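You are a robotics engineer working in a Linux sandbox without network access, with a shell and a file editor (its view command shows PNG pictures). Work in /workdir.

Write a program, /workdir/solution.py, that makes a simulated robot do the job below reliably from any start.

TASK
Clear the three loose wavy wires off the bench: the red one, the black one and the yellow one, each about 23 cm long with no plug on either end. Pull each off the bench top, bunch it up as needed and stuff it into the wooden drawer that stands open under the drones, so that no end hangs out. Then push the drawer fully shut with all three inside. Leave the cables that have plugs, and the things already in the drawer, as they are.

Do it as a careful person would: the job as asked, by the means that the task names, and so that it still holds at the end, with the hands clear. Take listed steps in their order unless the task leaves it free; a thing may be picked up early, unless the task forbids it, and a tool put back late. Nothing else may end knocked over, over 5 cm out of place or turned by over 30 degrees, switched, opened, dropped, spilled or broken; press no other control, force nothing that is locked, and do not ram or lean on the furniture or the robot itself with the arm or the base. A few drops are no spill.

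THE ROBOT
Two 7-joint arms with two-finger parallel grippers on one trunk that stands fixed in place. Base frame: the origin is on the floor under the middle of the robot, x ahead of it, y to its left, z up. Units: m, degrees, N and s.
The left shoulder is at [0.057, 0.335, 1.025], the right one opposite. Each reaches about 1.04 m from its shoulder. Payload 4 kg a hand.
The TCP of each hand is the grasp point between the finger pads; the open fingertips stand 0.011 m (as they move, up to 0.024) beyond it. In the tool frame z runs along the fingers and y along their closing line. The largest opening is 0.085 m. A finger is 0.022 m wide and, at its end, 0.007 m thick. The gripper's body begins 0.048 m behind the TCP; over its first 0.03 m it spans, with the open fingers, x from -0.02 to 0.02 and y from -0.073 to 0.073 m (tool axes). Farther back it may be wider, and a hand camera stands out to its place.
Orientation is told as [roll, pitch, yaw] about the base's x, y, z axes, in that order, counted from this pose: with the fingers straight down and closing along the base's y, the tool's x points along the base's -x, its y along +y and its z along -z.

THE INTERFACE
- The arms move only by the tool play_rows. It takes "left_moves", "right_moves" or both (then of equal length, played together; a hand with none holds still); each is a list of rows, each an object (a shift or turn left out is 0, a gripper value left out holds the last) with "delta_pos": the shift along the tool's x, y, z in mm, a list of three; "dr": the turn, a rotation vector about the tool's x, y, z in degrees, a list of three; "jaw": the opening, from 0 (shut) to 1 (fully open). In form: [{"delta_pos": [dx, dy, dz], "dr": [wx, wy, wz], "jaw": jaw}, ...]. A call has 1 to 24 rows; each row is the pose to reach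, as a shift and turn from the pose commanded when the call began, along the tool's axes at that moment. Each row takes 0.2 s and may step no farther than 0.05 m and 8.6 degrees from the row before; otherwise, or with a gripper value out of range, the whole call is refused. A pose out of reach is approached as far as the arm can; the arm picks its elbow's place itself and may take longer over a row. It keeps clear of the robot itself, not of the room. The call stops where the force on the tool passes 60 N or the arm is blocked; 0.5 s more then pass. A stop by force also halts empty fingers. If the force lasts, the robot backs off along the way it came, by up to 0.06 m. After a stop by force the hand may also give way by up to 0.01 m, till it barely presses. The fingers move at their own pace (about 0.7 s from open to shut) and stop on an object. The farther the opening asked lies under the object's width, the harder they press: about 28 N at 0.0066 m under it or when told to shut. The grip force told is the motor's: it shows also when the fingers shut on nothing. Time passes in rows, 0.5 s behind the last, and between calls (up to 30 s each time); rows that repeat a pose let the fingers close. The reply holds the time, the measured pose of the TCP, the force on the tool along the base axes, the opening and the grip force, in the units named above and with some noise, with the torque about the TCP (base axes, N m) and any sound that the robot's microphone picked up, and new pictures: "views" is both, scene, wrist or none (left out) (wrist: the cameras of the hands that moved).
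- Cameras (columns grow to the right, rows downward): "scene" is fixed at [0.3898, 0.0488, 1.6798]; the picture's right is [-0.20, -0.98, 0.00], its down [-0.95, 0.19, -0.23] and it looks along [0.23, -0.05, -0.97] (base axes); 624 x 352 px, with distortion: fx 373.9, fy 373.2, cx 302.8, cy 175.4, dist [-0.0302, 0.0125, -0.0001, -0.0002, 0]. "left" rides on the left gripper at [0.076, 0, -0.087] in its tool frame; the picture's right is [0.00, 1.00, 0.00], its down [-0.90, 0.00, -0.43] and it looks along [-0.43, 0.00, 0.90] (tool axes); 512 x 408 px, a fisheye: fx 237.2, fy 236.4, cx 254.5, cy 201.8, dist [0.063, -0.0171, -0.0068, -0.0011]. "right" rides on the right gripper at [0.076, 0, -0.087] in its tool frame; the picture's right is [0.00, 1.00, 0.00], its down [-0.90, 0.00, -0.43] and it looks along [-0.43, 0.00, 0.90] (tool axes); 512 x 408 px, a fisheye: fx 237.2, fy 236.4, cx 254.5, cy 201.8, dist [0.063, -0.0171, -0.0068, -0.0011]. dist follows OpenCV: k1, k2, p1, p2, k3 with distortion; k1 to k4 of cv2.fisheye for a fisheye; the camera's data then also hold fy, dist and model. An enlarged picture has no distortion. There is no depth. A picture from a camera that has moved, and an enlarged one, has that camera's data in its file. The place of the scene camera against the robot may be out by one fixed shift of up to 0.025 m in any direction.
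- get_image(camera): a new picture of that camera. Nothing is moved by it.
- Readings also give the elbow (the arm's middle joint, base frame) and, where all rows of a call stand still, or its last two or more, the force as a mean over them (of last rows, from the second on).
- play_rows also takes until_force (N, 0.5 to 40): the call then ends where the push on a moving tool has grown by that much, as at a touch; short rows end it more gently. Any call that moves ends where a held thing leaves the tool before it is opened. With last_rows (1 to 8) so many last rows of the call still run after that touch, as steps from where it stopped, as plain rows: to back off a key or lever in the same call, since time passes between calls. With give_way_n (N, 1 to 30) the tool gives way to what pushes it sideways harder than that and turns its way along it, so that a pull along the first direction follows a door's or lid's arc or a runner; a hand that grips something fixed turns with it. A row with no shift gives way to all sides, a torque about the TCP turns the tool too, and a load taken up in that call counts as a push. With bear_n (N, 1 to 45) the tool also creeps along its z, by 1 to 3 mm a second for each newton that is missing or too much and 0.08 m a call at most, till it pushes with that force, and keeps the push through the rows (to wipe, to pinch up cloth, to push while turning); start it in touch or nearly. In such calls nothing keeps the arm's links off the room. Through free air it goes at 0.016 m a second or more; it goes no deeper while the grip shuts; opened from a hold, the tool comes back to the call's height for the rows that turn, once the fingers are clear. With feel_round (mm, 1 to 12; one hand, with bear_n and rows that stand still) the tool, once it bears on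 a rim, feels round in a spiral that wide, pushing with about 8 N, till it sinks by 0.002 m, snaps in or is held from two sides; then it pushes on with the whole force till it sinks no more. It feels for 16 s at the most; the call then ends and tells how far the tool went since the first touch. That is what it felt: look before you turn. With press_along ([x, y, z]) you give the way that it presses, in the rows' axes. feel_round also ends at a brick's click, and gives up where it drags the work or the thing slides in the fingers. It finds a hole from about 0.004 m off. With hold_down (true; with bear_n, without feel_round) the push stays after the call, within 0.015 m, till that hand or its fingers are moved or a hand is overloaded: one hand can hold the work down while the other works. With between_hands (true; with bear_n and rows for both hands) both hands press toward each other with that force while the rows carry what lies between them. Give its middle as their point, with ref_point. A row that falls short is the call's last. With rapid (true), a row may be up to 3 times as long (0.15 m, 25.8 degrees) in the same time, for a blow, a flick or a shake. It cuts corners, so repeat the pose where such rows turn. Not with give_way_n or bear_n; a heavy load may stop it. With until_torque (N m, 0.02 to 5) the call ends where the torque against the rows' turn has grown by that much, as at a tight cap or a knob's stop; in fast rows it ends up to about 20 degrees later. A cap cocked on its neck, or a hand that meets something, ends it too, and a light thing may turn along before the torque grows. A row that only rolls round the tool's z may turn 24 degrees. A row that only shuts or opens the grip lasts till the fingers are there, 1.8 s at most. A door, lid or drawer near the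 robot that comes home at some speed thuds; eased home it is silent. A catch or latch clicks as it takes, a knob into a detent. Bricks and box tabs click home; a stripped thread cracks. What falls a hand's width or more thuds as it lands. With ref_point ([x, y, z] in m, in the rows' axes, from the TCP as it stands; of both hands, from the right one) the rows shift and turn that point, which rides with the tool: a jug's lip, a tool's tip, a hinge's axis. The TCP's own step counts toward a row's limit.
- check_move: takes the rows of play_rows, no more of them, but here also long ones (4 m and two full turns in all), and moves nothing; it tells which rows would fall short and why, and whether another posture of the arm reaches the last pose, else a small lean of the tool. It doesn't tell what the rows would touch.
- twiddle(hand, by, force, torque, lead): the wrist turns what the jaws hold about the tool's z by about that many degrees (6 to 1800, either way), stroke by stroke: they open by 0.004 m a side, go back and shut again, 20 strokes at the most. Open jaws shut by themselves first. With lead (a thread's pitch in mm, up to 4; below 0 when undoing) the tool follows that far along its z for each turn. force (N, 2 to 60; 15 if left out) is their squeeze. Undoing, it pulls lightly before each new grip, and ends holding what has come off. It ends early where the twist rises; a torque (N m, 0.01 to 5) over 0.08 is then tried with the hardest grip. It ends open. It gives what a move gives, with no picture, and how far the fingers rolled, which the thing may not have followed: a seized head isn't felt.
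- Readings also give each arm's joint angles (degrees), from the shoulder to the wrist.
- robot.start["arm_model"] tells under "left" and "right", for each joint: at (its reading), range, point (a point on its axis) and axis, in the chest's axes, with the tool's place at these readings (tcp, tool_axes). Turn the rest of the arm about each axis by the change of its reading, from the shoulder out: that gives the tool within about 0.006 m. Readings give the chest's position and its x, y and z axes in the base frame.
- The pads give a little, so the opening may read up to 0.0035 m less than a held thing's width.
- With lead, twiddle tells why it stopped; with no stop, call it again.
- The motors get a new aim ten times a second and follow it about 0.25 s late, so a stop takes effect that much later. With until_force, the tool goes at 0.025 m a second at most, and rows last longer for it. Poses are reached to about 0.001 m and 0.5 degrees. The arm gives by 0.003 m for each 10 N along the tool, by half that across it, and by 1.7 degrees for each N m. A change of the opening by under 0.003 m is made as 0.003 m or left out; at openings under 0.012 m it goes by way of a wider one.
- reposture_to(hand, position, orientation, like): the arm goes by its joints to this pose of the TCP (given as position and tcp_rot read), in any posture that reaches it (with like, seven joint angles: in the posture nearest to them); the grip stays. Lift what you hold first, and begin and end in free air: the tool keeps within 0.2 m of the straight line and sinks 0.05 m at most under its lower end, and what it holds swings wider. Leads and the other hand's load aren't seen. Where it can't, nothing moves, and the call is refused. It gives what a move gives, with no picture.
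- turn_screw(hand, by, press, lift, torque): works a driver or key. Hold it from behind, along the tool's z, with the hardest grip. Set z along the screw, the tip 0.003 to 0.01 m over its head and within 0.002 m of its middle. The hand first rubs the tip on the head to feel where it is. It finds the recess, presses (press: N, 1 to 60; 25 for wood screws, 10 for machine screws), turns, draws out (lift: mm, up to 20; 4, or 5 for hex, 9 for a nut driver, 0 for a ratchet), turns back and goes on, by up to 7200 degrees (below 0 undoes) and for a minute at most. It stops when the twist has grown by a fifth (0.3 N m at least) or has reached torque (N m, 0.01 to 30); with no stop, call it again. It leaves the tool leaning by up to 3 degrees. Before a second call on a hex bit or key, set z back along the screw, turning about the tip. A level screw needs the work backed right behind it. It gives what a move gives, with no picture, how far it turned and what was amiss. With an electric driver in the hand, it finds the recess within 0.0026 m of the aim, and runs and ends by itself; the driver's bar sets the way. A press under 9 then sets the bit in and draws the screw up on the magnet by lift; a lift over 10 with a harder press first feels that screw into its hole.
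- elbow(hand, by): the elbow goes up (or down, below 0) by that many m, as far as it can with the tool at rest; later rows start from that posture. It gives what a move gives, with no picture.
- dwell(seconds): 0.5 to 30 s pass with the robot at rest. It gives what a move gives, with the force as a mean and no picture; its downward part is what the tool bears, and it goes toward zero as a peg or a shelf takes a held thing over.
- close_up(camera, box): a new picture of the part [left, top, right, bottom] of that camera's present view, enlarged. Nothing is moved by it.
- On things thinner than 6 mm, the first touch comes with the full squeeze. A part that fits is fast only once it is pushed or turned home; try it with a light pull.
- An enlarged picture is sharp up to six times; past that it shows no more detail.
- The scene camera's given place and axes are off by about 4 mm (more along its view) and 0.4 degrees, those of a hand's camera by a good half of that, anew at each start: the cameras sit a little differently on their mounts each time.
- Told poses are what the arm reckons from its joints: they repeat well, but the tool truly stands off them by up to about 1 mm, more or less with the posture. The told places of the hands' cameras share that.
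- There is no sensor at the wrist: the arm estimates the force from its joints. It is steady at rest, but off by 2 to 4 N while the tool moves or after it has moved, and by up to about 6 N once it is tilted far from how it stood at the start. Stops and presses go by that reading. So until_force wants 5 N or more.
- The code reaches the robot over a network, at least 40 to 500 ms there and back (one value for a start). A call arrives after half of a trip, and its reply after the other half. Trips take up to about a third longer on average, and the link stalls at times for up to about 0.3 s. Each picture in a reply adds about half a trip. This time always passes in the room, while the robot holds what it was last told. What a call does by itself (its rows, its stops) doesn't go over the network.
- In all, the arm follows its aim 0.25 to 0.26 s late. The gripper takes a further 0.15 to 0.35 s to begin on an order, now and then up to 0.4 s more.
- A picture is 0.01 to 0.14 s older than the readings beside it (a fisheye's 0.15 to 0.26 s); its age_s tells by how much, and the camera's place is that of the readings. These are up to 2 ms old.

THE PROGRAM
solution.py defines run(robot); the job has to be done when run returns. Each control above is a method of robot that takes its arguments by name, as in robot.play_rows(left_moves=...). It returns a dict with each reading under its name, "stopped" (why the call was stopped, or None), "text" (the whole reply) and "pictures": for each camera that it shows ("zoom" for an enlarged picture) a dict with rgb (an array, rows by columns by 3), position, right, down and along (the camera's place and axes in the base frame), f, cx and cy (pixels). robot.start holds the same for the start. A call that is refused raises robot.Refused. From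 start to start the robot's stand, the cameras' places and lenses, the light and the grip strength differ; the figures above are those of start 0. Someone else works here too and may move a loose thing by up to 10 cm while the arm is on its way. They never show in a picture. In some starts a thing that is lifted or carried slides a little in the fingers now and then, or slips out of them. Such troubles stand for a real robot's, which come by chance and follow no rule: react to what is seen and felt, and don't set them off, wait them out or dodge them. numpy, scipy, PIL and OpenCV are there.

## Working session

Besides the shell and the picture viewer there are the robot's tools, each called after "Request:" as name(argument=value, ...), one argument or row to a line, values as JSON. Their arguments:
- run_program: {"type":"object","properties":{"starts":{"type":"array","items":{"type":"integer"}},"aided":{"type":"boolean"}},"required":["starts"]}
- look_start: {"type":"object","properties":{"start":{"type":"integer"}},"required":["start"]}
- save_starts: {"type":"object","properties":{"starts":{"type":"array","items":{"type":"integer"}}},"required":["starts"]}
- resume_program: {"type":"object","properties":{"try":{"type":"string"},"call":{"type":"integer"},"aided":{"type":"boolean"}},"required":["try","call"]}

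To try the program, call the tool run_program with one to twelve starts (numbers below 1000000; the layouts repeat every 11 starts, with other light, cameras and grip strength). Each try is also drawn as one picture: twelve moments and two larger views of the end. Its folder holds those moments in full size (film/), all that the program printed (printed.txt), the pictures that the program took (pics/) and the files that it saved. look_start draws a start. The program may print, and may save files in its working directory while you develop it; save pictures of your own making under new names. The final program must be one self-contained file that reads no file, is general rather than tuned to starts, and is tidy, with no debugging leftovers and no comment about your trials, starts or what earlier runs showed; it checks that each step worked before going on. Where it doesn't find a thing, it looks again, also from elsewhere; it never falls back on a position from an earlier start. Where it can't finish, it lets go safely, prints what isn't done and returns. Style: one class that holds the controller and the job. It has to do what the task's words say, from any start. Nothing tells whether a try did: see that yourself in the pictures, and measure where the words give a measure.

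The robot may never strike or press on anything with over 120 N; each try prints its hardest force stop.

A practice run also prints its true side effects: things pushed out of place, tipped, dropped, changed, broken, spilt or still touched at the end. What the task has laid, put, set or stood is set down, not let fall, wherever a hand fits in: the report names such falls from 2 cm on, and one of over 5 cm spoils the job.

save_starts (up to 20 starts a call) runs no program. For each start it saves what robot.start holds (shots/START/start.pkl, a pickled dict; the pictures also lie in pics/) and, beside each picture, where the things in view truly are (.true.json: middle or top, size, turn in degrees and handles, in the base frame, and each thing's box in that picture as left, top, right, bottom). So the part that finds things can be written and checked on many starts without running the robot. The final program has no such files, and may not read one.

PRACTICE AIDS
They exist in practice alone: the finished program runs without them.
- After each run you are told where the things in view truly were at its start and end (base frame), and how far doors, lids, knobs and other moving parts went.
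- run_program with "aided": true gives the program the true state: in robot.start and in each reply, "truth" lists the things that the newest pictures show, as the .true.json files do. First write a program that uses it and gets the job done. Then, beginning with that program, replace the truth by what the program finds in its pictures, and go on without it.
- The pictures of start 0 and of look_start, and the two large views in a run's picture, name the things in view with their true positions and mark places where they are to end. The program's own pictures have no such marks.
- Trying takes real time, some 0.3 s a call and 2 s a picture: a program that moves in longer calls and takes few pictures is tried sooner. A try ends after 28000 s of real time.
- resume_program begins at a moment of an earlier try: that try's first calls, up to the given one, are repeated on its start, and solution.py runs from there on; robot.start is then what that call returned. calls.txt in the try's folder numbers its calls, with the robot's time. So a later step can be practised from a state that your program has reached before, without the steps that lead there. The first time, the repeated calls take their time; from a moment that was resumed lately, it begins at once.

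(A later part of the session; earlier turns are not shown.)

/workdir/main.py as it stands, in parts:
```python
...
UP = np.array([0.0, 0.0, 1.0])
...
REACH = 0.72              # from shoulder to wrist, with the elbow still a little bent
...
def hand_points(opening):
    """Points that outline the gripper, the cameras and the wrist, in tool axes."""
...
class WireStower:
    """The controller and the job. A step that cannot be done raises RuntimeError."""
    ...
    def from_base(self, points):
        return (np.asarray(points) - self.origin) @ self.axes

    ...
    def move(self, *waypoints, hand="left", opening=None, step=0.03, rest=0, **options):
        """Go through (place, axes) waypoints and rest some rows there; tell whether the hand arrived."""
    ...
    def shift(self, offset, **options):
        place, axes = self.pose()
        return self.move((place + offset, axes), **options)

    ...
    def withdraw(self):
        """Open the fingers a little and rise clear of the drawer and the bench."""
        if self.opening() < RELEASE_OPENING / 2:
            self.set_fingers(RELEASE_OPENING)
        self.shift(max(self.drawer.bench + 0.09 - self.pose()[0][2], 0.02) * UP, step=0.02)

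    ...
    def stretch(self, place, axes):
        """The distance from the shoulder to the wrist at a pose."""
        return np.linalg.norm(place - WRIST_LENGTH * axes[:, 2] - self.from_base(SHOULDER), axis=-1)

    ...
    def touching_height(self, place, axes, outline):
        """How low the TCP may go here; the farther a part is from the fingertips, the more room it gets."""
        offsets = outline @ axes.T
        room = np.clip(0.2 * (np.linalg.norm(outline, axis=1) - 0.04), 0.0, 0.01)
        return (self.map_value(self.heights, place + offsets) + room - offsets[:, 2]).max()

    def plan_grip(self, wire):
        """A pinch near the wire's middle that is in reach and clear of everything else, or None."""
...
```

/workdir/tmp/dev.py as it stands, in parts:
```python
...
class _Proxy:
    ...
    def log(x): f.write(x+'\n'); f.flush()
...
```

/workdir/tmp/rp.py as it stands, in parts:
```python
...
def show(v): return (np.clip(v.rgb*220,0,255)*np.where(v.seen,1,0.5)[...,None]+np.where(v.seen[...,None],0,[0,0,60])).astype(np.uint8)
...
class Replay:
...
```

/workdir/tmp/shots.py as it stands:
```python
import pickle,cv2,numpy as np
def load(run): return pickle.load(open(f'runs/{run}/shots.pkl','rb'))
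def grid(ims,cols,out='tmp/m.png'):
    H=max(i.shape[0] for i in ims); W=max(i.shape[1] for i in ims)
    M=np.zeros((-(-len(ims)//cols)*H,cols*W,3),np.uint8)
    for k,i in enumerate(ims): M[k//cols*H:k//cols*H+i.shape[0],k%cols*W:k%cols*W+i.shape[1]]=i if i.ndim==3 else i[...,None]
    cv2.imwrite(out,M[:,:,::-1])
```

```bash
cd /workdir && cat > tmp/trick_move2.py <<'E'

def _TRICKS(job,p,log):
    st=p.start; rng=np.random.default_rng(int(st['left_position'][0]*1e4+st['right_position'][2]*1e4))
    done=set(); orig=job.pick; import copy
    cases={'red':[((0,-0.07),20),((0.0,0.045),0),((-0.095,0.0),0),((0.02,-0.095),-10),((0.03,-0.065),0)],
           'black':[((0,-0.07),-15),((0.02,-0.065),0),((-0.09,-0.03),10),((0.095,0.0),0),((0,-0.095),5)],
           'yellow':[((0.0,-0.085),0),((0.09,-0.04),0),((-0.06,-0.075),10),((0.03,-0.09),-10),((0.098,0.0),0)]}
    def pick(wire,grip):
        if wire.colour not in done and not wire.sunk:
            done.add(wire.colour)
            for k in rng.permutation(5):
                off,turn=cases[wire.colour][k]; off=np.array([*off,0.0])
                w=copy.copy(wire); w.visible=wire.visible&(wire.points[:,0]<wire.points[:,0].min()+(0.05 if off[0]>0.025 else 0.13))
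                g=WireStower.plan_grip(job,w)
                if g is None: continue
                ax=Rotation.from_euler('z',turn,degrees=True).as_matrix()@g.axes
                if job.stretch(g.place+off,ax)<REACH+0.01 and job.touching_height(g.place+off,ax,hand_points(0.03))<job.drawer.bench+0.045: break
            else: return orig(wire,grip)
            log(f'TRICK move {wire.colour} by {off.round(2)[:2]} turn {turn:.0f}')
            if WireStower.pick(job,w,g):
                job.move((g.place+off+0.05*UP,ax),(g.place+off+0.028*UP,ax),step=0.015); job.shift(-0.012*UP,step=0.002,until_force=6)
            job.withdraw(); job.shift(0.03*UP)
            log('TRICK end')
        return orig(wire,grip)
    job.pick=pick
E
cat main.py tmp/dev.py tmp/trick_move2.py > solution.py && python3 -c "import solution"
```

```text
(no output)
```

Request:
run_program(
  starts=[37,38,39,40,41,42],
)

```text
start 37: the program ran to its end; ended at 280 s after 93 calls; force stops 0; side effects: none; picture: runs/012_start37/film.png
truly, at the start (base frame, m): spare red lead middle [0.898, 0.303, 0.762]; lead drawer middle [0.629, -0.089, 0.657], slid to 0.3 (shut 0.0, open 0.32); spare black lead middle [0.948, 0.254, 0.762]; spare yellow lead middle [0.997, 0.204, 0.762]; blue drone motor one middle [0.612, -0.19, 0.908], turned to -0.0 degrees (shut 0.0, open 360.0); grey battery plug middle [0.677, -0.289, 0.764], turned 138.0 degrees; adapter cord middle [0.605, -0.385, 0.766]; skid drone motor three middle [0.655, -0.489, 0.901], turned to 0.0 degrees (shut 0.0, open 360.0); grey battery black lead middle [0.717, -0.256, 0.766]; grey battery red lead middle [0.721, -0.261, 0.766]; two-pin plug middle [0.547, -0.443, 0.767], turned -131.0 degrees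; blue landing foot middle [0.64, 0.013, 0.65], turned -135.0 degrees; green landing foot middle [0.689, 0.062, 0.65], turned -135.0 degrees; red landing foot middle [0.59, -0.037, 0.65], turned -135.0 degrees; blue-armed drone middle [0.824, -0.298, 0.88], turned -135.0 degrees; blue drone motor four middle [0.751, -0.489, 0.927], turned to -0.0 degrees (shut 0.0, open 360.0)
truly, at the end (base frame, m): lead drawer middle [0.841, -0.302, 0.657], slid to 0.0 (shut 0.0, open 0.32); blue drone motor one middle [0.612, -0.19, 0.908], turned to -0.0 degrees (shut 0.0, open 360.0); red battery plug middle [0.807, -0.177, 0.764], turned -101.0 degrees; blue drone motor two middle [0.899, -0.105, 0.882], turned to -0.0 degrees (shut 0.0, open 360.0); blue battery middle [0.894, -0.124, 0.773], turned 131.0 degrees; slim battery middle [0.916, -0.097, 0.777], turned 123.0 degrees; grey battery middle [0.795, -0.228, 0.77], turned 38.0 degrees; grey battery black lead middle [0.717, -0.256, 0.766]; red battery red lead middle [0.868, -0.178, 0.766]; red battery black lead middle [0.864, -0.184, 0.766]; grey battery red lead middle [0.721, -0.261, 0.766]; big battery middle [0.955, -0.098, 0.778], turned 117.0 degrees; grey battery plug middle [0.677, -0.289, 0.764], turned 138.0 degrees; skid drone motor three middle [0.655, -0.489, 0.901], turned to 0.0 degrees (shut 0.0, open 360.0); black pigtail lead middle [0.785, -0.272, 0.762]; two-pin plug middle [0.547, -0.443, 0.767], turned -131.0 degrees
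truly, parts that move: lead drawer slides from 0 (shut) to 320 (open) mm: 300 at the start, -0 to 300 on the way, 0 at the end; blue drone motor one turns from 0 (shut) to 360 (open) degrees: -0 at the start, -0 to -0 on the way, -0 at the end; skid drone motor three turns from 0 (shut) to 360 (open) degrees: 0 at the start, 0 to 0 on the way, 0 at the end; blue drone motor four turns from 0 (shut) to 360 (open) degrees: -0 at the start, -0 to -0 on the way, -0 at the end; printer power key slides from 0 (shut) to 2 (open) mm: -0 at the start, -0 to -0 on the way, -0 at the end; printer preheat key slides from 0 (shut) to 2 (open) mm: -0 at the start, -0 to -0 on the way, -0 at the end; blue drone motor two turns from 0 (shut) to 360 (open) degrees: 0 at the start, 0 to 0 on the way, -0 at the end; black drone motor one turns from 0 (shut) to 360 (open) degrees: -0 at the start, -0 to -0 on the way, -0 at the end
All three wires are in the shut drawer.

start 38: the program ran to its end; ended at 186 s after 78 calls; force stops 0; side effects: spare red lead on the floor; picture: runs/012_start38/film.png
truly, at the start (base frame, m): spare red lead middle [0.934, 0.339, 0.762]; lead drawer middle [0.665, -0.054, 0.657], slid to 0.3 (shut 0.0, open 0.32); spare black lead middle [0.983, 0.289, 0.762]; spare yellow lead middle [1.033, 0.24, 0.762]; blue drone motor one middle [0.648, -0.154, 0.908], turned to -0.0 degrees (shut 0.0, open 360.0); adapter cord middle [0.641, -0.349, 0.766]; skid drone motor three middle [0.691, -0.453, 0.901], turned to 0.0 degrees (shut 0.0, open 360.0); grey battery plug middle [0.712, -0.254, 0.764], turned 138.0 degrees; two-pin plug middle [0.582, -0.408, 0.767], turned -131.0 degrees; grey battery black lead middle [0.752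, -0.221, 0.766]; grey battery red lead middle [0.756, -0.226, 0.766]; mains adapter middle [0.673, -0.435, 0.775], turned 91.0 degrees; blue drone motor four middle [0.787, -0.453, 0.927], turned to -0.0 degrees (shut 0.0, open 360.0); blue-armed drone middle [0.86, -0.263, 0.88], turned -135.0 degrees; black pigtail lead middle [0.82, -0.236, 0.762]; grey battery middle [0.83, -0.192, 0.77], turned 38.0 degrees
truly, at the end (base frame, m): lead drawer middle [0.665, -0.054, 0.657], slid to 0.3 (shut 0.0, open 0.32); spare black lead middle [0.751, -0.024, 0.637]; spare yellow lead middle [0.764, -0.05, 0.637]; blue drone motor one middle [0.647, -0.161, 0.908], turned to -0.0 degrees (shut 0.0, open 360.0); blue landing foot middle [0.675, 0.048, 0.65], turned -135.0 degrees; red landing foot middle [0.626, -0.001, 0.65], turned -135.0 degrees; green landing foot middle [0.725, 0.098, 0.65], turned -135.0 degrees; blue drone motor two middle [0.933, -0.07, 0.882], turned to 0.0 degrees (shut 0.0, open 360.0); red battery plug middle [0.843, -0.142, 0.764], turned -101.0 degrees; red wire reel middle [0.576, -0.079, 0.647], turned -135.0 degrees; grey battery black lead middle [0.752, -0.221, 0.766]; grey battery middle [0.83, -0.192, 0.77], turned 38.0 degrees; blue battery middle [0.929, -0.089, 0.773], turned 131.0 degrees; grey battery red lead middle [0.756, -0.226, 0.766]; slim battery middle [0.951, -0.062, 0.777], turned 123.0 degrees; red battery red lead middle [0.903, -0.142, 0.766]
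truly, parts that move: lead drawer slides from 0 (shut) to 320 (open) mm: 300 at the start, 300 to 300 on the way, 300 at the end; blue drone motor one turns from 0 (shut) to 360 (open) degrees: -0 at the start, -0 to -0 on the way, -0 at the end; skid drone motor three turns from 0 (shut) to 360 (open) degrees: 0 at the start, 0 to 0 on the way, 0 at the end; blue drone motor four turns from 0 (shut) to 360 (open) degrees: -0 at the start, -0 to -0 on the way, -0 at the end; printer power key slides from 0 (shut) to 2 (open) mm: -0 at the start, -0 to -0 on the way, -0 at the end; printer preheat key slides from 0 (shut) to 2 (open) mm: -0 at the start, -0 to -0 on the way, -0 at the end; blue drone motor two turns from 0 (shut) to 360 (open) degrees: 0 at the start, 0 to 0 on the way, 0 at the end; black drone motor one turns from 0 (shut) to 360 (open) degrees: -0 at the start, -0 to -0 on the way, -0 at the end
The red wire was not found.
Not done: the red wire is not in the drawer; the drawer is not shut.

start 39: the program ran to its end; ended at 231 s after 102 calls; force stops 0; side effects: spare red lead on the floor; picture: runs/012_start39/film.png
truly, at the start (base frame, m): spare red lead middle [0.899, 0.374, 0.762]; lead drawer middle [0.629, -0.019, 0.657], slid to 0.3 (shut 0.0, open 0.32); spare black lead middle [0.948, 0.324, 0.762]; spare yellow lead middle [0.998, 0.275, 0.762]; blue drone motor one middle [0.612, -0.119, 0.908], turned to -0.0 degrees (shut 0.0, open 360.0); skid drone motor three middle [0.655, -0.418, 0.901], turned to 0.0 degrees (shut 0.0, open 360.0); adapter cord middle [0.605, -0.314, 0.766]; two-pin plug middle [0.547, -0.372, 0.767], turned -131.0 degrees; blue drone motor four middle [0.751, -0.418,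 0.927], turned to -0.0 degrees (shut 0.0, open 360.0); mains adapter middle [0.637, -0.4, 0.775], turned 91.0 degrees; grey battery plug middle [0.677, -0.219, 0.764], turned 138.0 degrees; grey battery black lead middle [0.717, -0.185, 0.766]; grey battery red lead middle [0.721, -0.191, 0.766]; blue-armed drone middle [0.824, -0.228, 0.88], turned -135.0 degrees; black pigtail lead middle [0.784, -0.201, 0.762]; grey battery middle [0.795, -0.157, 0.77], turned 38.0 degrees
truly, at the end (base frame, m): lead drawer middle [0.629, -0.019, 0.657], slid to 0.3 (shut 0.0, open 0.32); spare black lead middle [0.73, 0.043, 0.638]; spare yellow lead middle [0.727, 0.022, 0.637]; blue drone motor one middle [0.612, -0.119, 0.908], turned to -0.0 degrees (shut 0.0, open 360.0); blue landing foot middle [0.64, 0.083, 0.65], turned -135.0 degrees; green landing foot middle [0.689, 0.133, 0.65], turned -135.0 degrees; red landing foot middle [0.59, 0.034, 0.65], turned -135.0 degrees; red wire reel middle [0.541, -0.044, 0.647], turned -135.0 degrees; blue drone motor two middle [0.899, -0.035, 0.882], turned to 0.0 degrees (shut 0.0, open 360.0); red battery plug middle [0.807, -0.107, 0.764], turned -101.0 degrees; grey battery black lead middle [0.717, -0.185, 0.766]; blue battery middle [0.894, -0.053, 0.773], turned 131.0 degrees; grey battery middle [0.795, -0.157, 0.77], turned 38.0 degrees; grey battery red lead middle [0.721, -0.191, 0.766]; slim battery middle [0.916, -0.026, 0.777], turned 123.0 degrees; skid drone motor three middle [0.655, -0.418, 0.901], turned to 0.0 degrees (shut 0.0, open 360.0)
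truly, parts that move: lead drawer slides from 0 (shut) to 320 (open) mm: 300 at the start, 300 to 300 on the way, 300 at the end; blue drone motor one turns from 0 (shut) to 360 (open) degrees: -0 at the start, -0 to -0 on the way, -0 at the end; skid drone motor three turns from 0 (shut) to 360 (open) degrees: 0 at the start, 0 to 0 on the way, 0 at the end; blue drone motor four turns from 0 (shut) to 360 (open) degrees: -0 at the start, -0 to -0 on the way, -0 at the end; printer power key slides from 0 (shut) to 2 (open) mm: -0 at the start, -0 to -0 on the way, -0 at the end; printer preheat key slides from 0 (shut) to 2 (open) mm: -0 at the start, -0 to -0 on the way, -0 at the end; printer start key slides from 0 (shut) to 2 (open) mm: -0 at the start, -0 to -0 on the way, -0 at the end; blue drone motor two turns from 0 (shut) to 360 (open) degrees: 0 at the start, 0 to 0 on the way, 0 at the end
The red wire was not found.
Not done: the red wire is not in the drawer; the drawer is not shut.

start 40: the program ran to its end; ended at 254 s after 93 calls; force stops 0; side effects: none; picture: runs/012_start40/film.png
truly, at the start (base frame, m): spare red lead middle [0.898, 0.303, 0.762]; lead drawer middle [0.629, -0.089, 0.657], slid to 0.3 (shut 0.0, open 0.32); spare black lead middle [0.948, 0.254, 0.762]; spare yellow lead middle [0.997, 0.204, 0.762]; blue drone motor one middle [0.612, -0.19, 0.908], turned to -0.0 degrees (shut 0.0, open 360.0); grey battery plug middle [0.677, -0.289, 0.764], turned 138.0 degrees; adapter cord middle [0.605, -0.385, 0.766]; grey battery black lead middle [0.717, -0.256, 0.766]; skid drone motor three middle [0.655, -0.489, 0.901], turned to 0.0 degrees (shut 0.0, open 360.0); two-pin plug middle [0.547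, -0.443, 0.767], turned -131.0 degrees; grey battery red lead middle [0.721, -0.261, 0.766]; black wire reel middle [0.477, -0.178, 0.647], turned -135.0 degrees; blue-armed drone middle [0.824, -0.298, 0.88], turned -135.0 degrees; blue landing foot middle [0.64, 0.013, 0.65], turned -135.0 degrees; mains adapter middle [0.637, -0.471, 0.775], turned 91.0 degrees; green landing foot middle [0.689, 0.062, 0.65], turned -135.0 degrees
truly, at the end (base frame, m): lead drawer middle [0.841, -0.302, 0.657], slid to 0.0 (shut 0.0, open 0.32); blue drone motor one middle [0.612, -0.19, 0.908], turned to -0.0 degrees (shut 0.0, open 360.0); red battery plug middle [0.807, -0.177, 0.764], turned -101.0 degrees; blue drone motor two middle [0.9, -0.105, 0.882], turned to 0.0 degrees (shut 0.0, open 360.0); blue battery middle [0.894, -0.124, 0.773], turned 131.0 degrees; slim battery middle [0.916, -0.097, 0.777], turned 123.0 degrees; red battery red lead middle [0.868, -0.178, 0.766]; grey battery middle [0.795, -0.228, 0.77], turned 38.0 degrees; red battery black lead middle [0.864, -0.184, 0.766]; grey battery black lead middle [0.717, -0.256, 0.766]; grey battery red lead middle [0.721, -0.261, 0.766]; big battery middle [0.955, -0.098, 0.778], turned 117.0 degrees; skid drone motor three middle [0.655, -0.489, 0.901], turned to 0.0 degrees (shut 0.0, open 360.0); grey battery plug middle [0.677, -0.289, 0.764], turned 138.0 degrees; long usb cable middle [1.01, 0.024, 0.779]; green-label battery middle [0.99, -0.068, 0.775], turned 123.0 degrees
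truly, parts that move: lead drawer slides from 0 (shut) to 320 (open) mm: 300 at the start, -0 to 300 on the way, 0 at the end; blue drone motor one turns from 0 (shut) to 360 (open) degrees: -0 at the start, -0 to -0 on the way, -0 at the end; skid drone motor three turns from 0 (shut) to 360 (open) degrees: 0 at the start, 0 to 0 on the way, 0 at the end; printer power key slides from 0 (shut) to 2 (open) mm: -0 at the start, -0 to -0 on the way, -0 at the end; printer preheat key slides from 0 (shut) to 2 (open) mm: -0 at the start, -0 to -0 on the way, -0 at the end; blue drone motor two turns from 0 (shut) to 360 (open) degrees: 0 at the start, 0 to 0 on the way, 0 at the end; black drone motor one turns from 0 (shut) to 360 (open) degrees: -0 at the start, -0 to -0 on the way, -0 at the end; tool drawer slides from 0 (shut) to 320 (open) mm: 0 at the start, 0 to 0 on the way, 0 at the end
All three wires are in the shut drawer.

start 41: the program ran to its end; ended at 244 s after 93 calls; force stops 0; side effects: none; picture: runs/012_start41/film.png
truly, at the start (base frame, m): spare red lead middle [0.934, 0.339, 0.762]; lead drawer middle [0.665, -0.054, 0.657], slid to 0.3 (shut 0.0, open 0.32); spare black lead middle [0.983, 0.289, 0.762]; spare yellow lead middle [1.033, 0.24, 0.762]; blue drone motor one middle [0.648, -0.154, 0.908], turned to -0.0 degrees (shut 0.0, open 360.0); adapter cord middle [0.641, -0.349, 0.766]; grey battery plug middle [0.712, -0.254, 0.764], turned 138.0 degrees; two-pin plug middle [0.582, -0.408, 0.767], turned -131.0 degrees; grey battery black lead middle [0.752, -0.221, 0.766]; grey battery red lead middle [0.756, -0.226, 0.766]; skid drone motor three middle [0.691, -0.453, 0.901], turned to 0.0 degrees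 (shut 0.0, open 360.0); black wire reel middle [0.513, -0.143, 0.647], turned -135.0 degrees; red wire reel middle [0.576, -0.079, 0.647], turned -135.0 degrees; mains adapter middle [0.673, -0.435, 0.775], turned 91.0 degrees; blue-armed drone middle [0.86, -0.263, 0.88], turned -135.0 degrees; black pigtail lead middle [0.82, -0.236, 0.762]
truly, at the end (base frame, m): lead drawer middle [0.877, -0.266, 0.657], slid to 0.0 (shut 0.0, open 0.32); blue drone motor one middle [0.648, -0.154, 0.908], turned to -0.0 degrees (shut 0.0, open 360.0); red battery plug middle [0.843, -0.142, 0.764], turned -101.0 degrees; blue drone motor two middle [0.935, -0.07, 0.882], turned to 0.0 degrees (shut 0.0, open 360.0); blue battery middle [0.929, -0.089, 0.773], turned 131.0 degrees; slim battery middle [0.951, -0.062, 0.777], turned 123.0 degrees; grey battery middle [0.83, -0.192, 0.77], turned 38.0 degrees; red battery red lead middle [0.903, -0.142, 0.766]; red battery black lead middle [0.899, -0.148, 0.766]; grey battery black lead middle [0.752, -0.221, 0.766]; grey battery red lead middle [0.756, -0.226, 0.766]; big battery middle [0.991, -0.062, 0.778], turned 117.0 degrees; grey battery plug middle [0.712, -0.254, 0.764], turned 138.0 degrees; long usb cable middle [1.046, 0.059, 0.779]; green-label battery middle [1.025, -0.032, 0.775], turned 123.0 degrees; black pigtail lead middle [0.82, -0.236, 0.762]
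truly, parts that move: lead drawer slides from 0 (shut) to 320 (open) mm: 300 at the start, -0 to 300 on the way, 0 at the end; blue drone motor one turns from 0 (shut) to 360 (open) degrees: -0 at the start, -0 to -0 on the way, -0 at the end; skid drone motor three turns from 0 (shut) to 360 (open) degrees: 0 at the start, 0 to 0 on the way, 0 at the end; printer power key slides from 0 (shut) to 2 (open) mm: -0 at the start, -0 to -0 on the way, -0 at the end; printer preheat key slides from 0 (shut) to 2 (open) mm: -0 at the start, -0 to -0 on the way, -0 at the end; blue drone motor four turns from 0 (shut) to 360 (open) degrees: -0 at the start, -0 to -0 on the way, -0 at the end; blue drone motor two turns from 0 (shut) to 360 (open) degrees: 0 at the start, 0 to 0 on the way, 0 at the end; black drone motor one turns from 0 (shut) to 360 (open) degrees: -0 at the start, -0 to -0 on the way, -0 at the end
All three wires are in the shut drawer.

start 42: the program ran to its end; ended at 212 s after 96 calls; force stops 0; side effects: none; picture: runs/012_start42/film.png
truly, at the start (base frame, m): spare red lead middle [0.898, 0.374, 0.762]; lead drawer middle [0.629, -0.019, 0.657], slid to 0.3 (shut 0.0, open 0.32); spare black lead middle [0.948, 0.324, 0.762]; spare yellow lead middle [0.997, 0.275, 0.762]; blue drone motor one middle [0.612, -0.119, 0.908], turned to -0.0 degrees (shut 0.0, open 360.0); adapter cord middle [0.605, -0.314, 0.766]; grey battery plug middle [0.677, -0.219, 0.764], turned 138.0 degrees; skid drone motor three middle [0.655, -0.418, 0.901], turned to 0.0 degrees (shut 0.0, open 360.0); two-pin plug middle [0.547, -0.372, 0.767], turned -131.0 degrees; grey battery black lead middle [0.717, -0.185, 0.766]; grey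 battery red lead middle [0.721, -0.191, 0.766]; blue-armed drone middle [0.824, -0.228, 0.88], turned -135.0 degrees; mains adapter middle [0.637, -0.4, 0.775], turned 91.0 degrees; blue drone motor four middle [0.751, -0.418, 0.927], turned to -0.0 degrees (shut 0.0, open 360.0); black pigtail lead middle [0.785, -0.201, 0.762]; grey battery middle [0.795, -0.157, 0.77], turned 38.0 degrees
truly, at the end (base frame, m): spare red lead middle [0.859, 0.413, 0.762]; lead drawer middle [0.629, -0.019, 0.657], slid to 0.3 (shut 0.0, open 0.32); spare black lead middle [0.719, 0.04, 0.637]; spare yellow lead middle [0.727, 0.025, 0.637]; blue drone motor one middle [0.612, -0.119, 0.908], turned to -0.0 degrees (shut 0.0, open 360.0); blue landing foot middle [0.64, 0.084, 0.65], turned -135.0 degrees; green landing foot middle [0.689, 0.133, 0.65], turned -135.0 degrees; red landing foot middle [0.59, 0.034, 0.65], turned -135.0 degrees; red wire reel middle [0.541, -0.044, 0.647], turned -135.0 degrees; blue drone motor two middle [0.9, -0.034, 0.882], turned to 0.0 degrees (shut 0.0, open 360.0); red battery plug middle [0.807, -0.107, 0.764], turned -101.0 degrees; grey battery black lead middle [0.717, -0.185, 0.766]; blue battery middle [0.894, -0.053, 0.773], turned 131.0 degrees; grey battery middle [0.795, -0.157, 0.77], turned 38.0 degrees; grey battery red lead middle [0.721, -0.191, 0.766]; skid drone motor three middle [0.655, -0.418, 0.901], turned to 0.0 degrees (shut 0.0, open 360.0)
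truly, parts that move: lead drawer slides from 0 (shut) to 320 (open) mm: 300 at the start, 300 to 300 on the way, 300 at the end; blue drone motor one turns from 0 (shut) to 360 (open) degrees: -0 at the start, -0 to -0 on the way, -0 at the end; skid drone motor three turns from 0 (shut) to 360 (open) degrees: 0 at the start, 0 to 0 on the way, 0 at the end; blue drone motor four turns from 0 (shut) to 360 (open) degrees: -0 at the start, -0 to -0 on the way, -0 at the end; printer power key slides from 0 (shut) to 2 (open) mm: -0 at the start, -0 to -0 on the way, -0 at the end; printer preheat key slides from 0 (shut) to 2 (open) mm: -0 at the start, -0 to -0 on the way, -0 at the end; printer start key slides from 0 (shut) to 2 (open) mm: -0 at the start, -0 to -0 on the way, -0 at the end; blue drone motor two turns from 0 (shut) to 360 (open) degrees: 0 at the start, 0 to 0 on the way, 0 at the end
The red wire was not found.
Not done: the red wire is not in the drawer; the drawer is not shut.
```

```bash
cd /workdir && python3 tmp/st.py 012
```

```text
012_start37 bench=0.764 front_top=0.735 rim=0.723 floor=0.639 L 
   h-8/t30 s-13 -> 0.038,-0.029 h-19/t30 [TRICK move red by [-0.1  0. ] turn 0] off 0 dz-4 dz+142(no touch) [TRICK end] off None pick=F L L 
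   h-3/t30 s-13 -> 0.038,-0.029 h-19/t30 off 0 dz-4 pick=T dz-3 lay=T L IN L 
   h-16/t45 s-13 -> 0.024,-0.047 h-24/t40 off 0 dz-4 pick=T dz-4 lay=T L IN L 
   h-21/t64 s-14 -> 0.03,-0.036 h-19/t50 off 1 dz-4 pick=T dz-3 lay=T L IN IN IN IN All three wires are in the shut drawer.
012_start38 bench=0.764 front_top=0.737 rim=0.726 floor=0.64 L 
   h-7/t40 s-13 -> 0.034,-0.018 h-16/t40 [TRICK move red by [0.   0.04] turn 0] off 2 dz-4 dz+139(no touch) [TRICK end] off None pick=F L L L L L L L 
   h-14/t55 s-13 -> 0.029,-0.017 h-16/t50 off 1 dz-3 pick=T dz-5 lay=T L IN L 
   h-27/t68 s-14 -> 0.03,-0.035 h-26/t50 off 1 dz-4 pick=T dz-5 lay=T L IN IN IN The red wire was not found.
Not done: th
012_start39 bench=0.758 front_top=0.732 rim=0.717 floor=0.635 L 
   h-3/t30 s-12 -> 0.064,-0.017 h-31/t40 [TRICK move red by [0.   0.04] turn 0] off 0 dz+3 dz+138(no touch) [TRICK end] off None pick=F L L L L L L L L L L 
   h-13/t40 s-13 -> 0.064,-0.017 h-31/t40 [TRICK move black by [-0.09 -0.03] turn 10] off 0 dz+3 dz+137(no touch) [TRICK end] off None pick=F L 
   h-17/t30 s-11 -> 0.068,-0.019 h-36/t30 off 2 dz+4 pick=T dz+1 lay=T L IN L 
   h-19/t55 s-13 -> 0.061,-0.024 h-31/t50 off 0 dz+3 pick=T dz+3 lay=T L IN IN IN The red wire was not found.
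Not done: th
012_start40 bench=0.758 front_top=0.729 rim=0.717 floor=0.635 L 
   h-10/t30 s-13 -> 0.068,-0.039 h-29/t30 [TRICK move red by [-0.1  0. ] turn 0] off 0 dz+3 dz+138(no touch) [TRICK end] off None pick=F L L 
   h-9/t30 s-13 -> 0.058,-0.049 h-34/t30 off 1 dz+3 pick=T dz+0 lay=T L IN L 
   h-11/t45 s-13 -> 0.064,-0.017 h-24/t40 off 1 dz+3 pick=T dz+1 lay=T L IN L 
   h-27/t55 s-14 -> 0.07,-0.045 h-29/t50 off 1 dz+3 pick=T dz+1 lay=T L IN IN IN IN All three wires are in the shut drawer.
012_start41 bench=0.753 front_top=0.727 rim=0.714 floor=0.63 L 
   h-5/t40 s-13 -> 0.05,-0.015 h-26/t50 [TRICK move red by [-0.1  0. ] turn 0] off 1 dz+7 dz+140(no touch) [TRICK end] off None pick=F L L 
   h-3/t30 s-13 -> 0.05,-0.015 h-26/t50 off 0 dz+8 pick=T dz+9 lay=T L IN L 
   h-12/t55 s-13 -> 0.051,-0.024 h-31/t50 off 1 dz+8 pick=T dz+6 lay=T L IN L 
   h-28/t68 s-14 -> 0.061,-0.024 h-31/t50 off 0 dz+7 pick=T dz+8 lay=T L IN IN IN IN thud All three wires are in the shut drawer.
012_start42 bench=0.759 front_top=0.734 rim=0.771 floor=0.637 L 
   h-6/t30 s-13 -> 0.108,-0.039 h-33/t30 [TRICK move red by [0.   0.04] turn 0] off 1 dz+1 dz+139(no touch) [TRICK end] off None pick=F L L L L L L L 
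   h-16/t40 s-13 -> 0.104,-0.036 h-33/t40 [TRICK move black by [-0.09 -0.03] turn 10] off 0 dz+1 dz+136(no touch) [TRICK end] off None pick=F L L 
   h-9/t35 s-12 -> 0.104,-0.027 h-28/t40 off 0 dz+2 pick=T dz-1 lay=T L IN L 
   h-18/t55 s-13 -> 0.1,-0.035 h-28/t50 off 0 dz+2 pick=T dz-1 lay=T L IN IN IN The red wire was not found.
Not done: th
```

View /workdir/runs/012_start38/film.png

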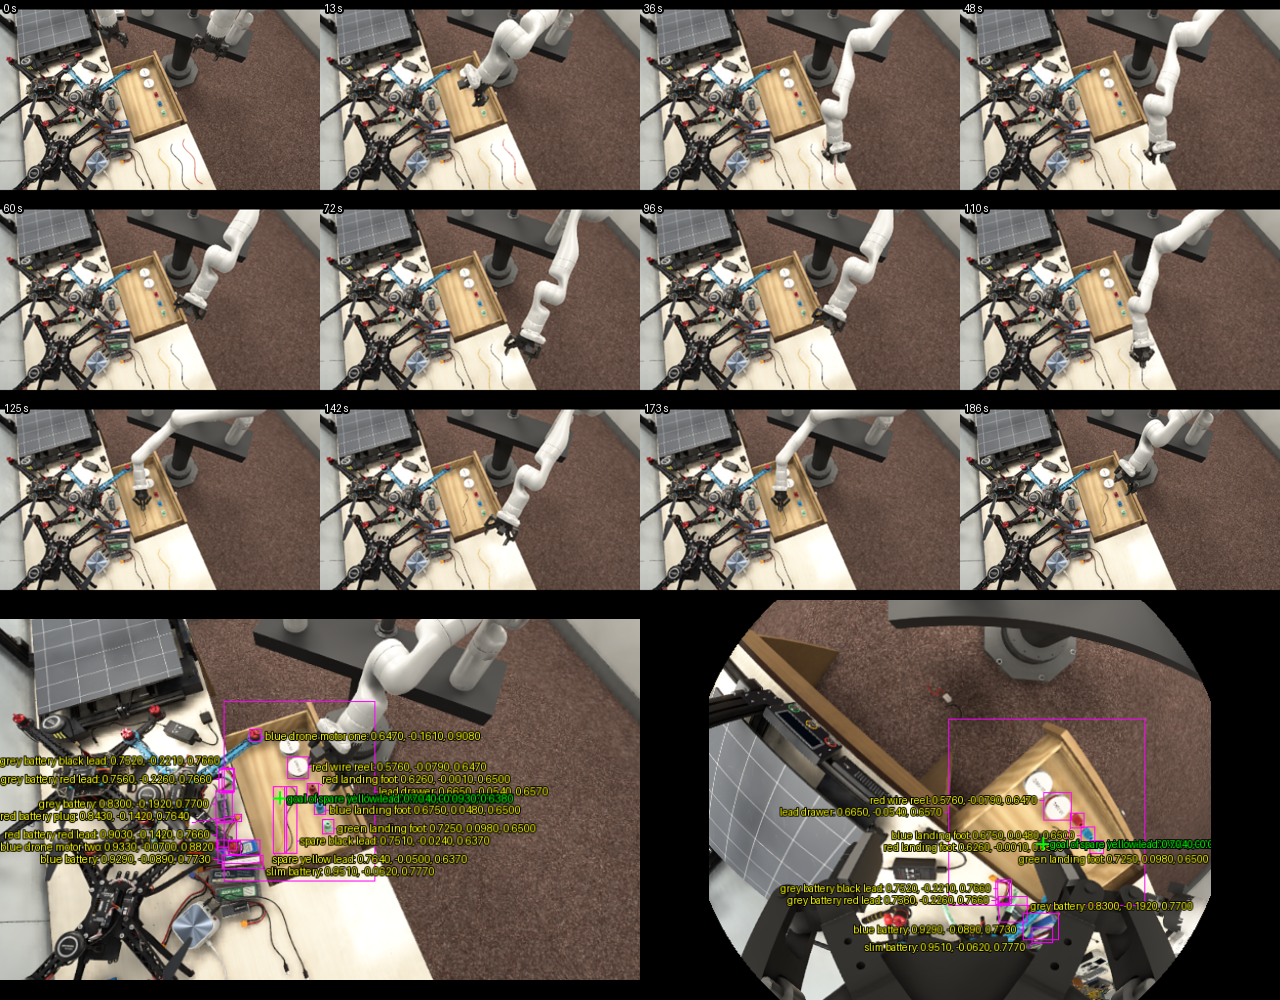

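```bash
cd /workdir && grep measure_drawer runs/012_start42/log.txt runs/012_start38/log.txt; python3 - <<'E'
import re
for l in open('/workdir/runs/012_start38/log.txt'):
    if l.startswith('  #'):
        m=re.match(r"\s+(#\d+) (\S+) n=(\d+) .* t=(\S+) p=\[(.*?)\] F=(\[.*?\]).*el=(\S+)",l); print(m[1],m[3],'t',m[4],' '.join(m[5].split()),m[6],m[7][:4],end=' | ')
    elif l.startswith(('> look','< plan_lay','TRICK','< pick','< lay')): print('\n'+l.strip()[:80],end=' ')
E
```

```text
runs/012_start42/log.txt:< measure_drawer [0.4s] left=-0.196 right=0.262 back=-0.15 front=0.173 bench=0.759 front_top=0.734 rim=0.771 floor=0.637
runs/012_start38/log.txt:< measure_drawer [0.3s] left=-0.288 right=0.203 back=-0.132 front=0.194 bench=0.764 front_top=0.737 rim=0.726 floor=0.64
#1 8 t 2.2 0.511 0.185 1.04 [0.2, -0.2, 0.8] 1.39 | #2 16 t 6.0 0.511 0.184 1.04 [0.0, -1.4, 0.5] 1.40 | #3 9 t 8.5 -0.101 0.161 1.001 [-0.4, -1.3, 0.8] 1.41 | #4 7 t 10.7 -0.099 0.02 1. [0.2, -0.7, 0.4] 1.33 | #5 9 t 13.3 0.1 0.02 1.001 [0.2, -1.6, 0.3] 1.27 | #6 7 t 15.5 0.1 0.16 1. [0.7, -2.0, 0.7] 1.37 | 
> look ([0.426 0.113 0.768]) #7 10 t 22.8 0.314 0.161 0.9 [-0.6, -2.8, -0.1] 1.29 | #8 5 t 24.6 0.395 0.144 0.9 [-0.1, -2.8, 0.4] 1.22 | #9 5 t 26.3 0.378 0.226 0.9 [1.3, -2.5, 0.9] 1.29 | 
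< plan_lay [0.0s] ([ 0.034 -0.018  0.666], h-16/t40) 
TRICK move red by [0.   0.04] turn 0 #10 8 t 29.8 0.425 0.13 0.838 [-0.7, -0.9, 0.7] 1.12 | #11 2 t 31.4 0.425 0.133 0.811 [-0.1, -2.5, 1.6] 1.11 | #12 19 t 35.5 0.425 0.132 0.785 [-0.4, -0.6, 2.1] 1.10 | #13 2 t 37.0 0.425 0.133 0.786 [-0.2, -0.6, 0.8] 1.10 | #14 5 t 38.7 0.425 0.133 0.835 [0.1, -2.2, 0.6] 1.12 | #15 5 t 40.3 0.424 0.175 0.817 [-0.4, -1.5, 1.9] 1.16 | #16 7 t 42.3 0.424 0.175 0.805 [0.0, -1.9, 2.9] 1.15 | #17 2 t 44.0 0.424 0.175 0.805 [-0.1, -1.9, 3.0] 1.15 | #18 3 t 45.2 0.424 0.175 0.853 [-0.7, -1.3, -0.3] 1.18 | #19 2 t 46.2 0.424 0.176 0.883 [-1.4, -2.5, -0.4] 1.19 | 
TRICK end #20 5 t 47.8 0.424 0.131 0.839 [0.0, -1.5, -0.5] 1.13 | 
< pick [0.1s] False #21 2 t 48.9 0.425 0.131 0.859 [0.0, -2.5, -1.1] 1.13 | #22 0 t 50.2 0.425 0.13 0.859 [-0.8, -1.5, 0.4] 1.14 | 
> look ([0.429 0.114 0.767]) #23 8 t 52.5 0.317 0.163 0.9 [0.2, -1.4, 1.2] 1.29 | #24 5 t 54.3 0.398 0.146 0.9 [-1.0, -1.8, 0.7] 1.22 | #25 5 t 56.0 0.38 0.227 0.9 [0.4, -2.2, 0.4] 1.29 | 
> look ([0.325 0.085 0.764]) #26 9 t 59.6 0.22 0.147 0.9 [-0.4, -0.6, 1.5] 1.32 | #27 5 t 61.4 0.298 0.12 0.9 [-0.7, -1.5, 0.5] 1.27 | #28 5 t 63.2 0.289 0.203 0.901 [0.4, -1.9, 0.0] 1.32 | 
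> look ([ 0.425 -0.015  0.764]) #29 7 t 66.0 0.294 0.075 0.898 [0.2, -1.9, 0.6] 1.28 | #30 5 t 67.7 0.373 0.05 0.898 [-0.3, -2.1, 0.2] 1.22 | #31 5 t 69.5 0.364 0.132 0.899 [1.1, -2.3, 0.9] 1.27 | 
> look ([0.56  0.035 0.764]) #32 4 t 72.0 0.406 0.118 0.899 [-0.4, -2.8, 0.5] 1.25 | #33 5 t 73.8 0.488 0.103 0.899 [-0.2, -1.5, 0.0] 1.18 | #34 5 t 75.5 0.468 0.183 0.9 [-0.4, -2.6, 0.4] 1.25 | 
> look ([0.203 0.031 0.726]) #35 15 t 80.5 0.107 0.113 0.901 [0.4, -0.8, 1.4] 1.34 | #36 5 t 82.2 0.18 0.073 0.9 [0.9, -1.6, 0.0] 1.3 | #37 5 t 84.0 0.186 0.155 0.901 [0.5, -2.0, -0.6] 1.34 | 
> look ([-0.043  0.031  0.64 ]) #38 12 t 88.5 -0.112 0.144 0.9 [0.9, -0.3, 1.7] 1.38 | #39 5 t 90.3 -0.054 0.084 0.899 [-0.1, -1.3, 0.0] 1.35 | #40 5 t 92.0 -0.024 0.162 0.901 [0.8, -1.4, 1.2] 1.38 | 
> look ([0.384 0.048 0.768]) #41 12 t 96.1 0.269 0.115 0.898 [-1.1, -1.7, 0.5] 1.30 | #42 5 t 97.8 0.348 0.091 0.899 [-0.4, -3.7, 0.1] 1.24 | #43 5 t 99.6 0.338 0.174 0.899 [1.1, -2.3, 0.9] 1.30 | 
< plan_lay [0.0s] ([ 0.029 -0.017  0.664], h-16/t50) #44 8 t 103.3 0.419 0.062 0.836 [-0.9, -1.8, -0.3] 1.08 | #45 2 t 104.4 0.419 0.064 0.809 [-1.3, -1.9, 0.7] 1.06 | #46 19 t 108.4 0.419 0.064 0.783 [-0.6, -2.7, 3.4] 1.04 | #47 2 t 110.0 0.42 0.065 0.783 [-1.0, -1.7, 1.8] 1.04 | #48 5 t 111.6 0.419 0.064 0.833 [-1.4, -2.1, -1.0] 1.07 | 
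< pick [0.1s] True #49 24 t 117.2 0.029 -0.016 0.83 [-0.1, -2.1, 0.0] 1.11 | #50 5 t 118.8 0.03 -0.017 0.744 [-0.4, -1.9, 0.4] 1.05 | #51 5 t 120.4 0.03 -0.017 0.689 [-0.4, -1.2, 1.2] 1.01 | #52 23 t 124.8 0.03 -0.017 0.659 [-1.0, -1.6, 2.8] 0.98 | #53 1 t 125.6 0.03 -0.017 0.661 [0.0, -1.4, -0.2] 0.98 | #54 2 t 127.0 0.03 -0.017 0.66 [-0.3, -1.1, 0.2] 0.98 | 
< lay [0.0s] True #55 10 t 129.8 0.03 -0.016 0.854 [0.2, -3.3, 0.8] 1.12 | #56 0 t 131.9 0.03 -0.016 0.854 [0.1, -2.5, 0.5] 1.16 | 
> look ([ 0.03  -0.017  0.64 ]) #57 13 t 135.1 -0.048 0.091 0.901 [0.3, -1.6, 0.7] 1.35 | #58 5 t 136.9 0.015 0.036 0.9 [0.4, -2.2, -0.1] 1.31 | #59 5 t 138.7 0.037 0.115 0.9 [2.4, -2.5, 1.0] 1.34 | 
> look ([ 0.428 -0.026  0.768]) #60 11 t 142.4 0.298 0.064 0.899 [-0.1, -2.4, 0.6] 1.27 | #61 5 t 144.1 0.377 0.038 0.899 [0.1, -2.8, -0.2] 1.20 | #62 5 t 145.9 0.367 0.12 0.898 [0.4, -2.7, 1.0] 1.26 | 
< plan_lay [0.0s] ([ 0.03  -0.035  0.664], h-26/t50) #63 7 t 149.8 0.421 -0.003 0.833 [-0.4, -2.3, 0.5] 1.03 | #64 2 t 150.9 0.422 -0.002 0.805 [-0.1, -3.1, 1.7] 1.01 | #65 19 t 155.1 0.422 -0.002 0.779 [-1.4, -3.7, 1.3] 0.98 | #66 2 t 156.7 0.421 -0.001 0.779 [0.3, -3.6, 2.5] 0.99 | #67 5 t 158.3 0.422 -0.001 0.829 [-1.7, -2.5, -1.0] 1.03 | 
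< pick [0.1s] True #68 24 t 163.9 0.029 -0.037 0.858 [-0.1, -2.1, 0.7] 1.15 | #69 6 t 165.7 0.031 -0.035 0.744 [-0.2, -1.9, 1.6] 1.07 | #70 5 t 167.5 0.03 -0.034 0.688 [-0.3, -2.4, 1.5] 1.03 | #71 23 t 171.8 0.03 -0.036 0.659 [-0.3, -1.0, 1.9] 1.00 | #72 1 t 172.7 0.03 -0.035 0.661 [-0.1, -1.7, -0.3] 1.01 | #73 2 t 174.1 0.03 -0.035 0.661 [0.0, -1.5, -0.7] 1.01 | 
< lay [0.0s] True #74 10 t 176.7 0.029 -0.035 0.853 [-0.3, -2.3, -0.6] 1.15 | #75 0 t 178.9 0.03 -0.035 0.853 [-1.0, -3.2, 0.4] 1.18 | 
> look ([ 0.03  -0.035  0.64 ]) #76 12 t 181.9 -0.047 0.072 0.9 [0.5, -2.8, 0.7] 1.34 | #77 5 t 183.7 0.015 0.018 0.901 [-0.3, -1.0, -0.5] 1.29 | #78 5 t 185.5 0.039 0.097 0.9 [0.8, -1.8, -0.4] 1.33 | 
```

```bash
cd /workdir && cat > tmp/obs.py <<'E'
import sys; sys.path.insert(0,'tmp')
from rp import *
import rp
ims=[]
for run in sys.argv[1:]:
    r=Replay(run); j=r.j; d=j.drawer
    # true motor place relative to drawer
    cx=(d.left+d.right)/2
    H=j.heights[(j.map_ys>-0.25)&(j.map_ys<0.25)][:,(j.map_xs>-0.33)&(j.map_xs<0.33)]
    im=cv2.applyColorMap(np.clip((H-0.62)/0.36*255,0,255).astype(np.uint8),cv2.COLORMAP_TURBO)[...,::-1]
    im=cv2.resize(im,None,fx=3,fy=3,interpolation=cv2.INTER_NEAREST).copy()
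    for m in ([0.648,-0.154],[0.612,-0.119],[0.612,-0.19]):
        q=j.from_base([*m,0.908])
        if abs(q[0]-cx+0.083)<0.02 and abs(q[1]-d.back-0.105)<0.03:
            print(run,'motor',q,q[:2]-[cx,d.back]); cv2.circle(im,(int((q[0]+0.33)/0.005*3),int((q[1]+0.25)/0.005*3)),9,(255,255,255),1)
    ims.append(im)
    v=r.sv[1]; a=show(v); c=lambda x,y:(int((x-v.corner[0])/v.cell),int((y-v.corner[1])/v.cell))
    (x0,y0),(x1,y1)=c(-0.33,-0.25),c(0.33,0.25); ims.append(cv2.resize(a[y0:y1,x0:x1],im.shape[1::-1]))
    v=r.sv[0]; a=show(v); ims.append(cv2.resize(a[y0:y1,x0:x1],im.shape[1::-1]))
S.grid(ims,3)
E
python3 tmp/obs.py 012_start38 012_start42 012_start40
```

```text
012_start38 motor [-0.124 -0.025  0.908] [-0.082  0.107]
012_start42 motor [-0.068 -0.049  0.908] [-0.101  0.102]
012_start40 motor [-0.112 -0.062  0.908] [-0.084  0.102]
```

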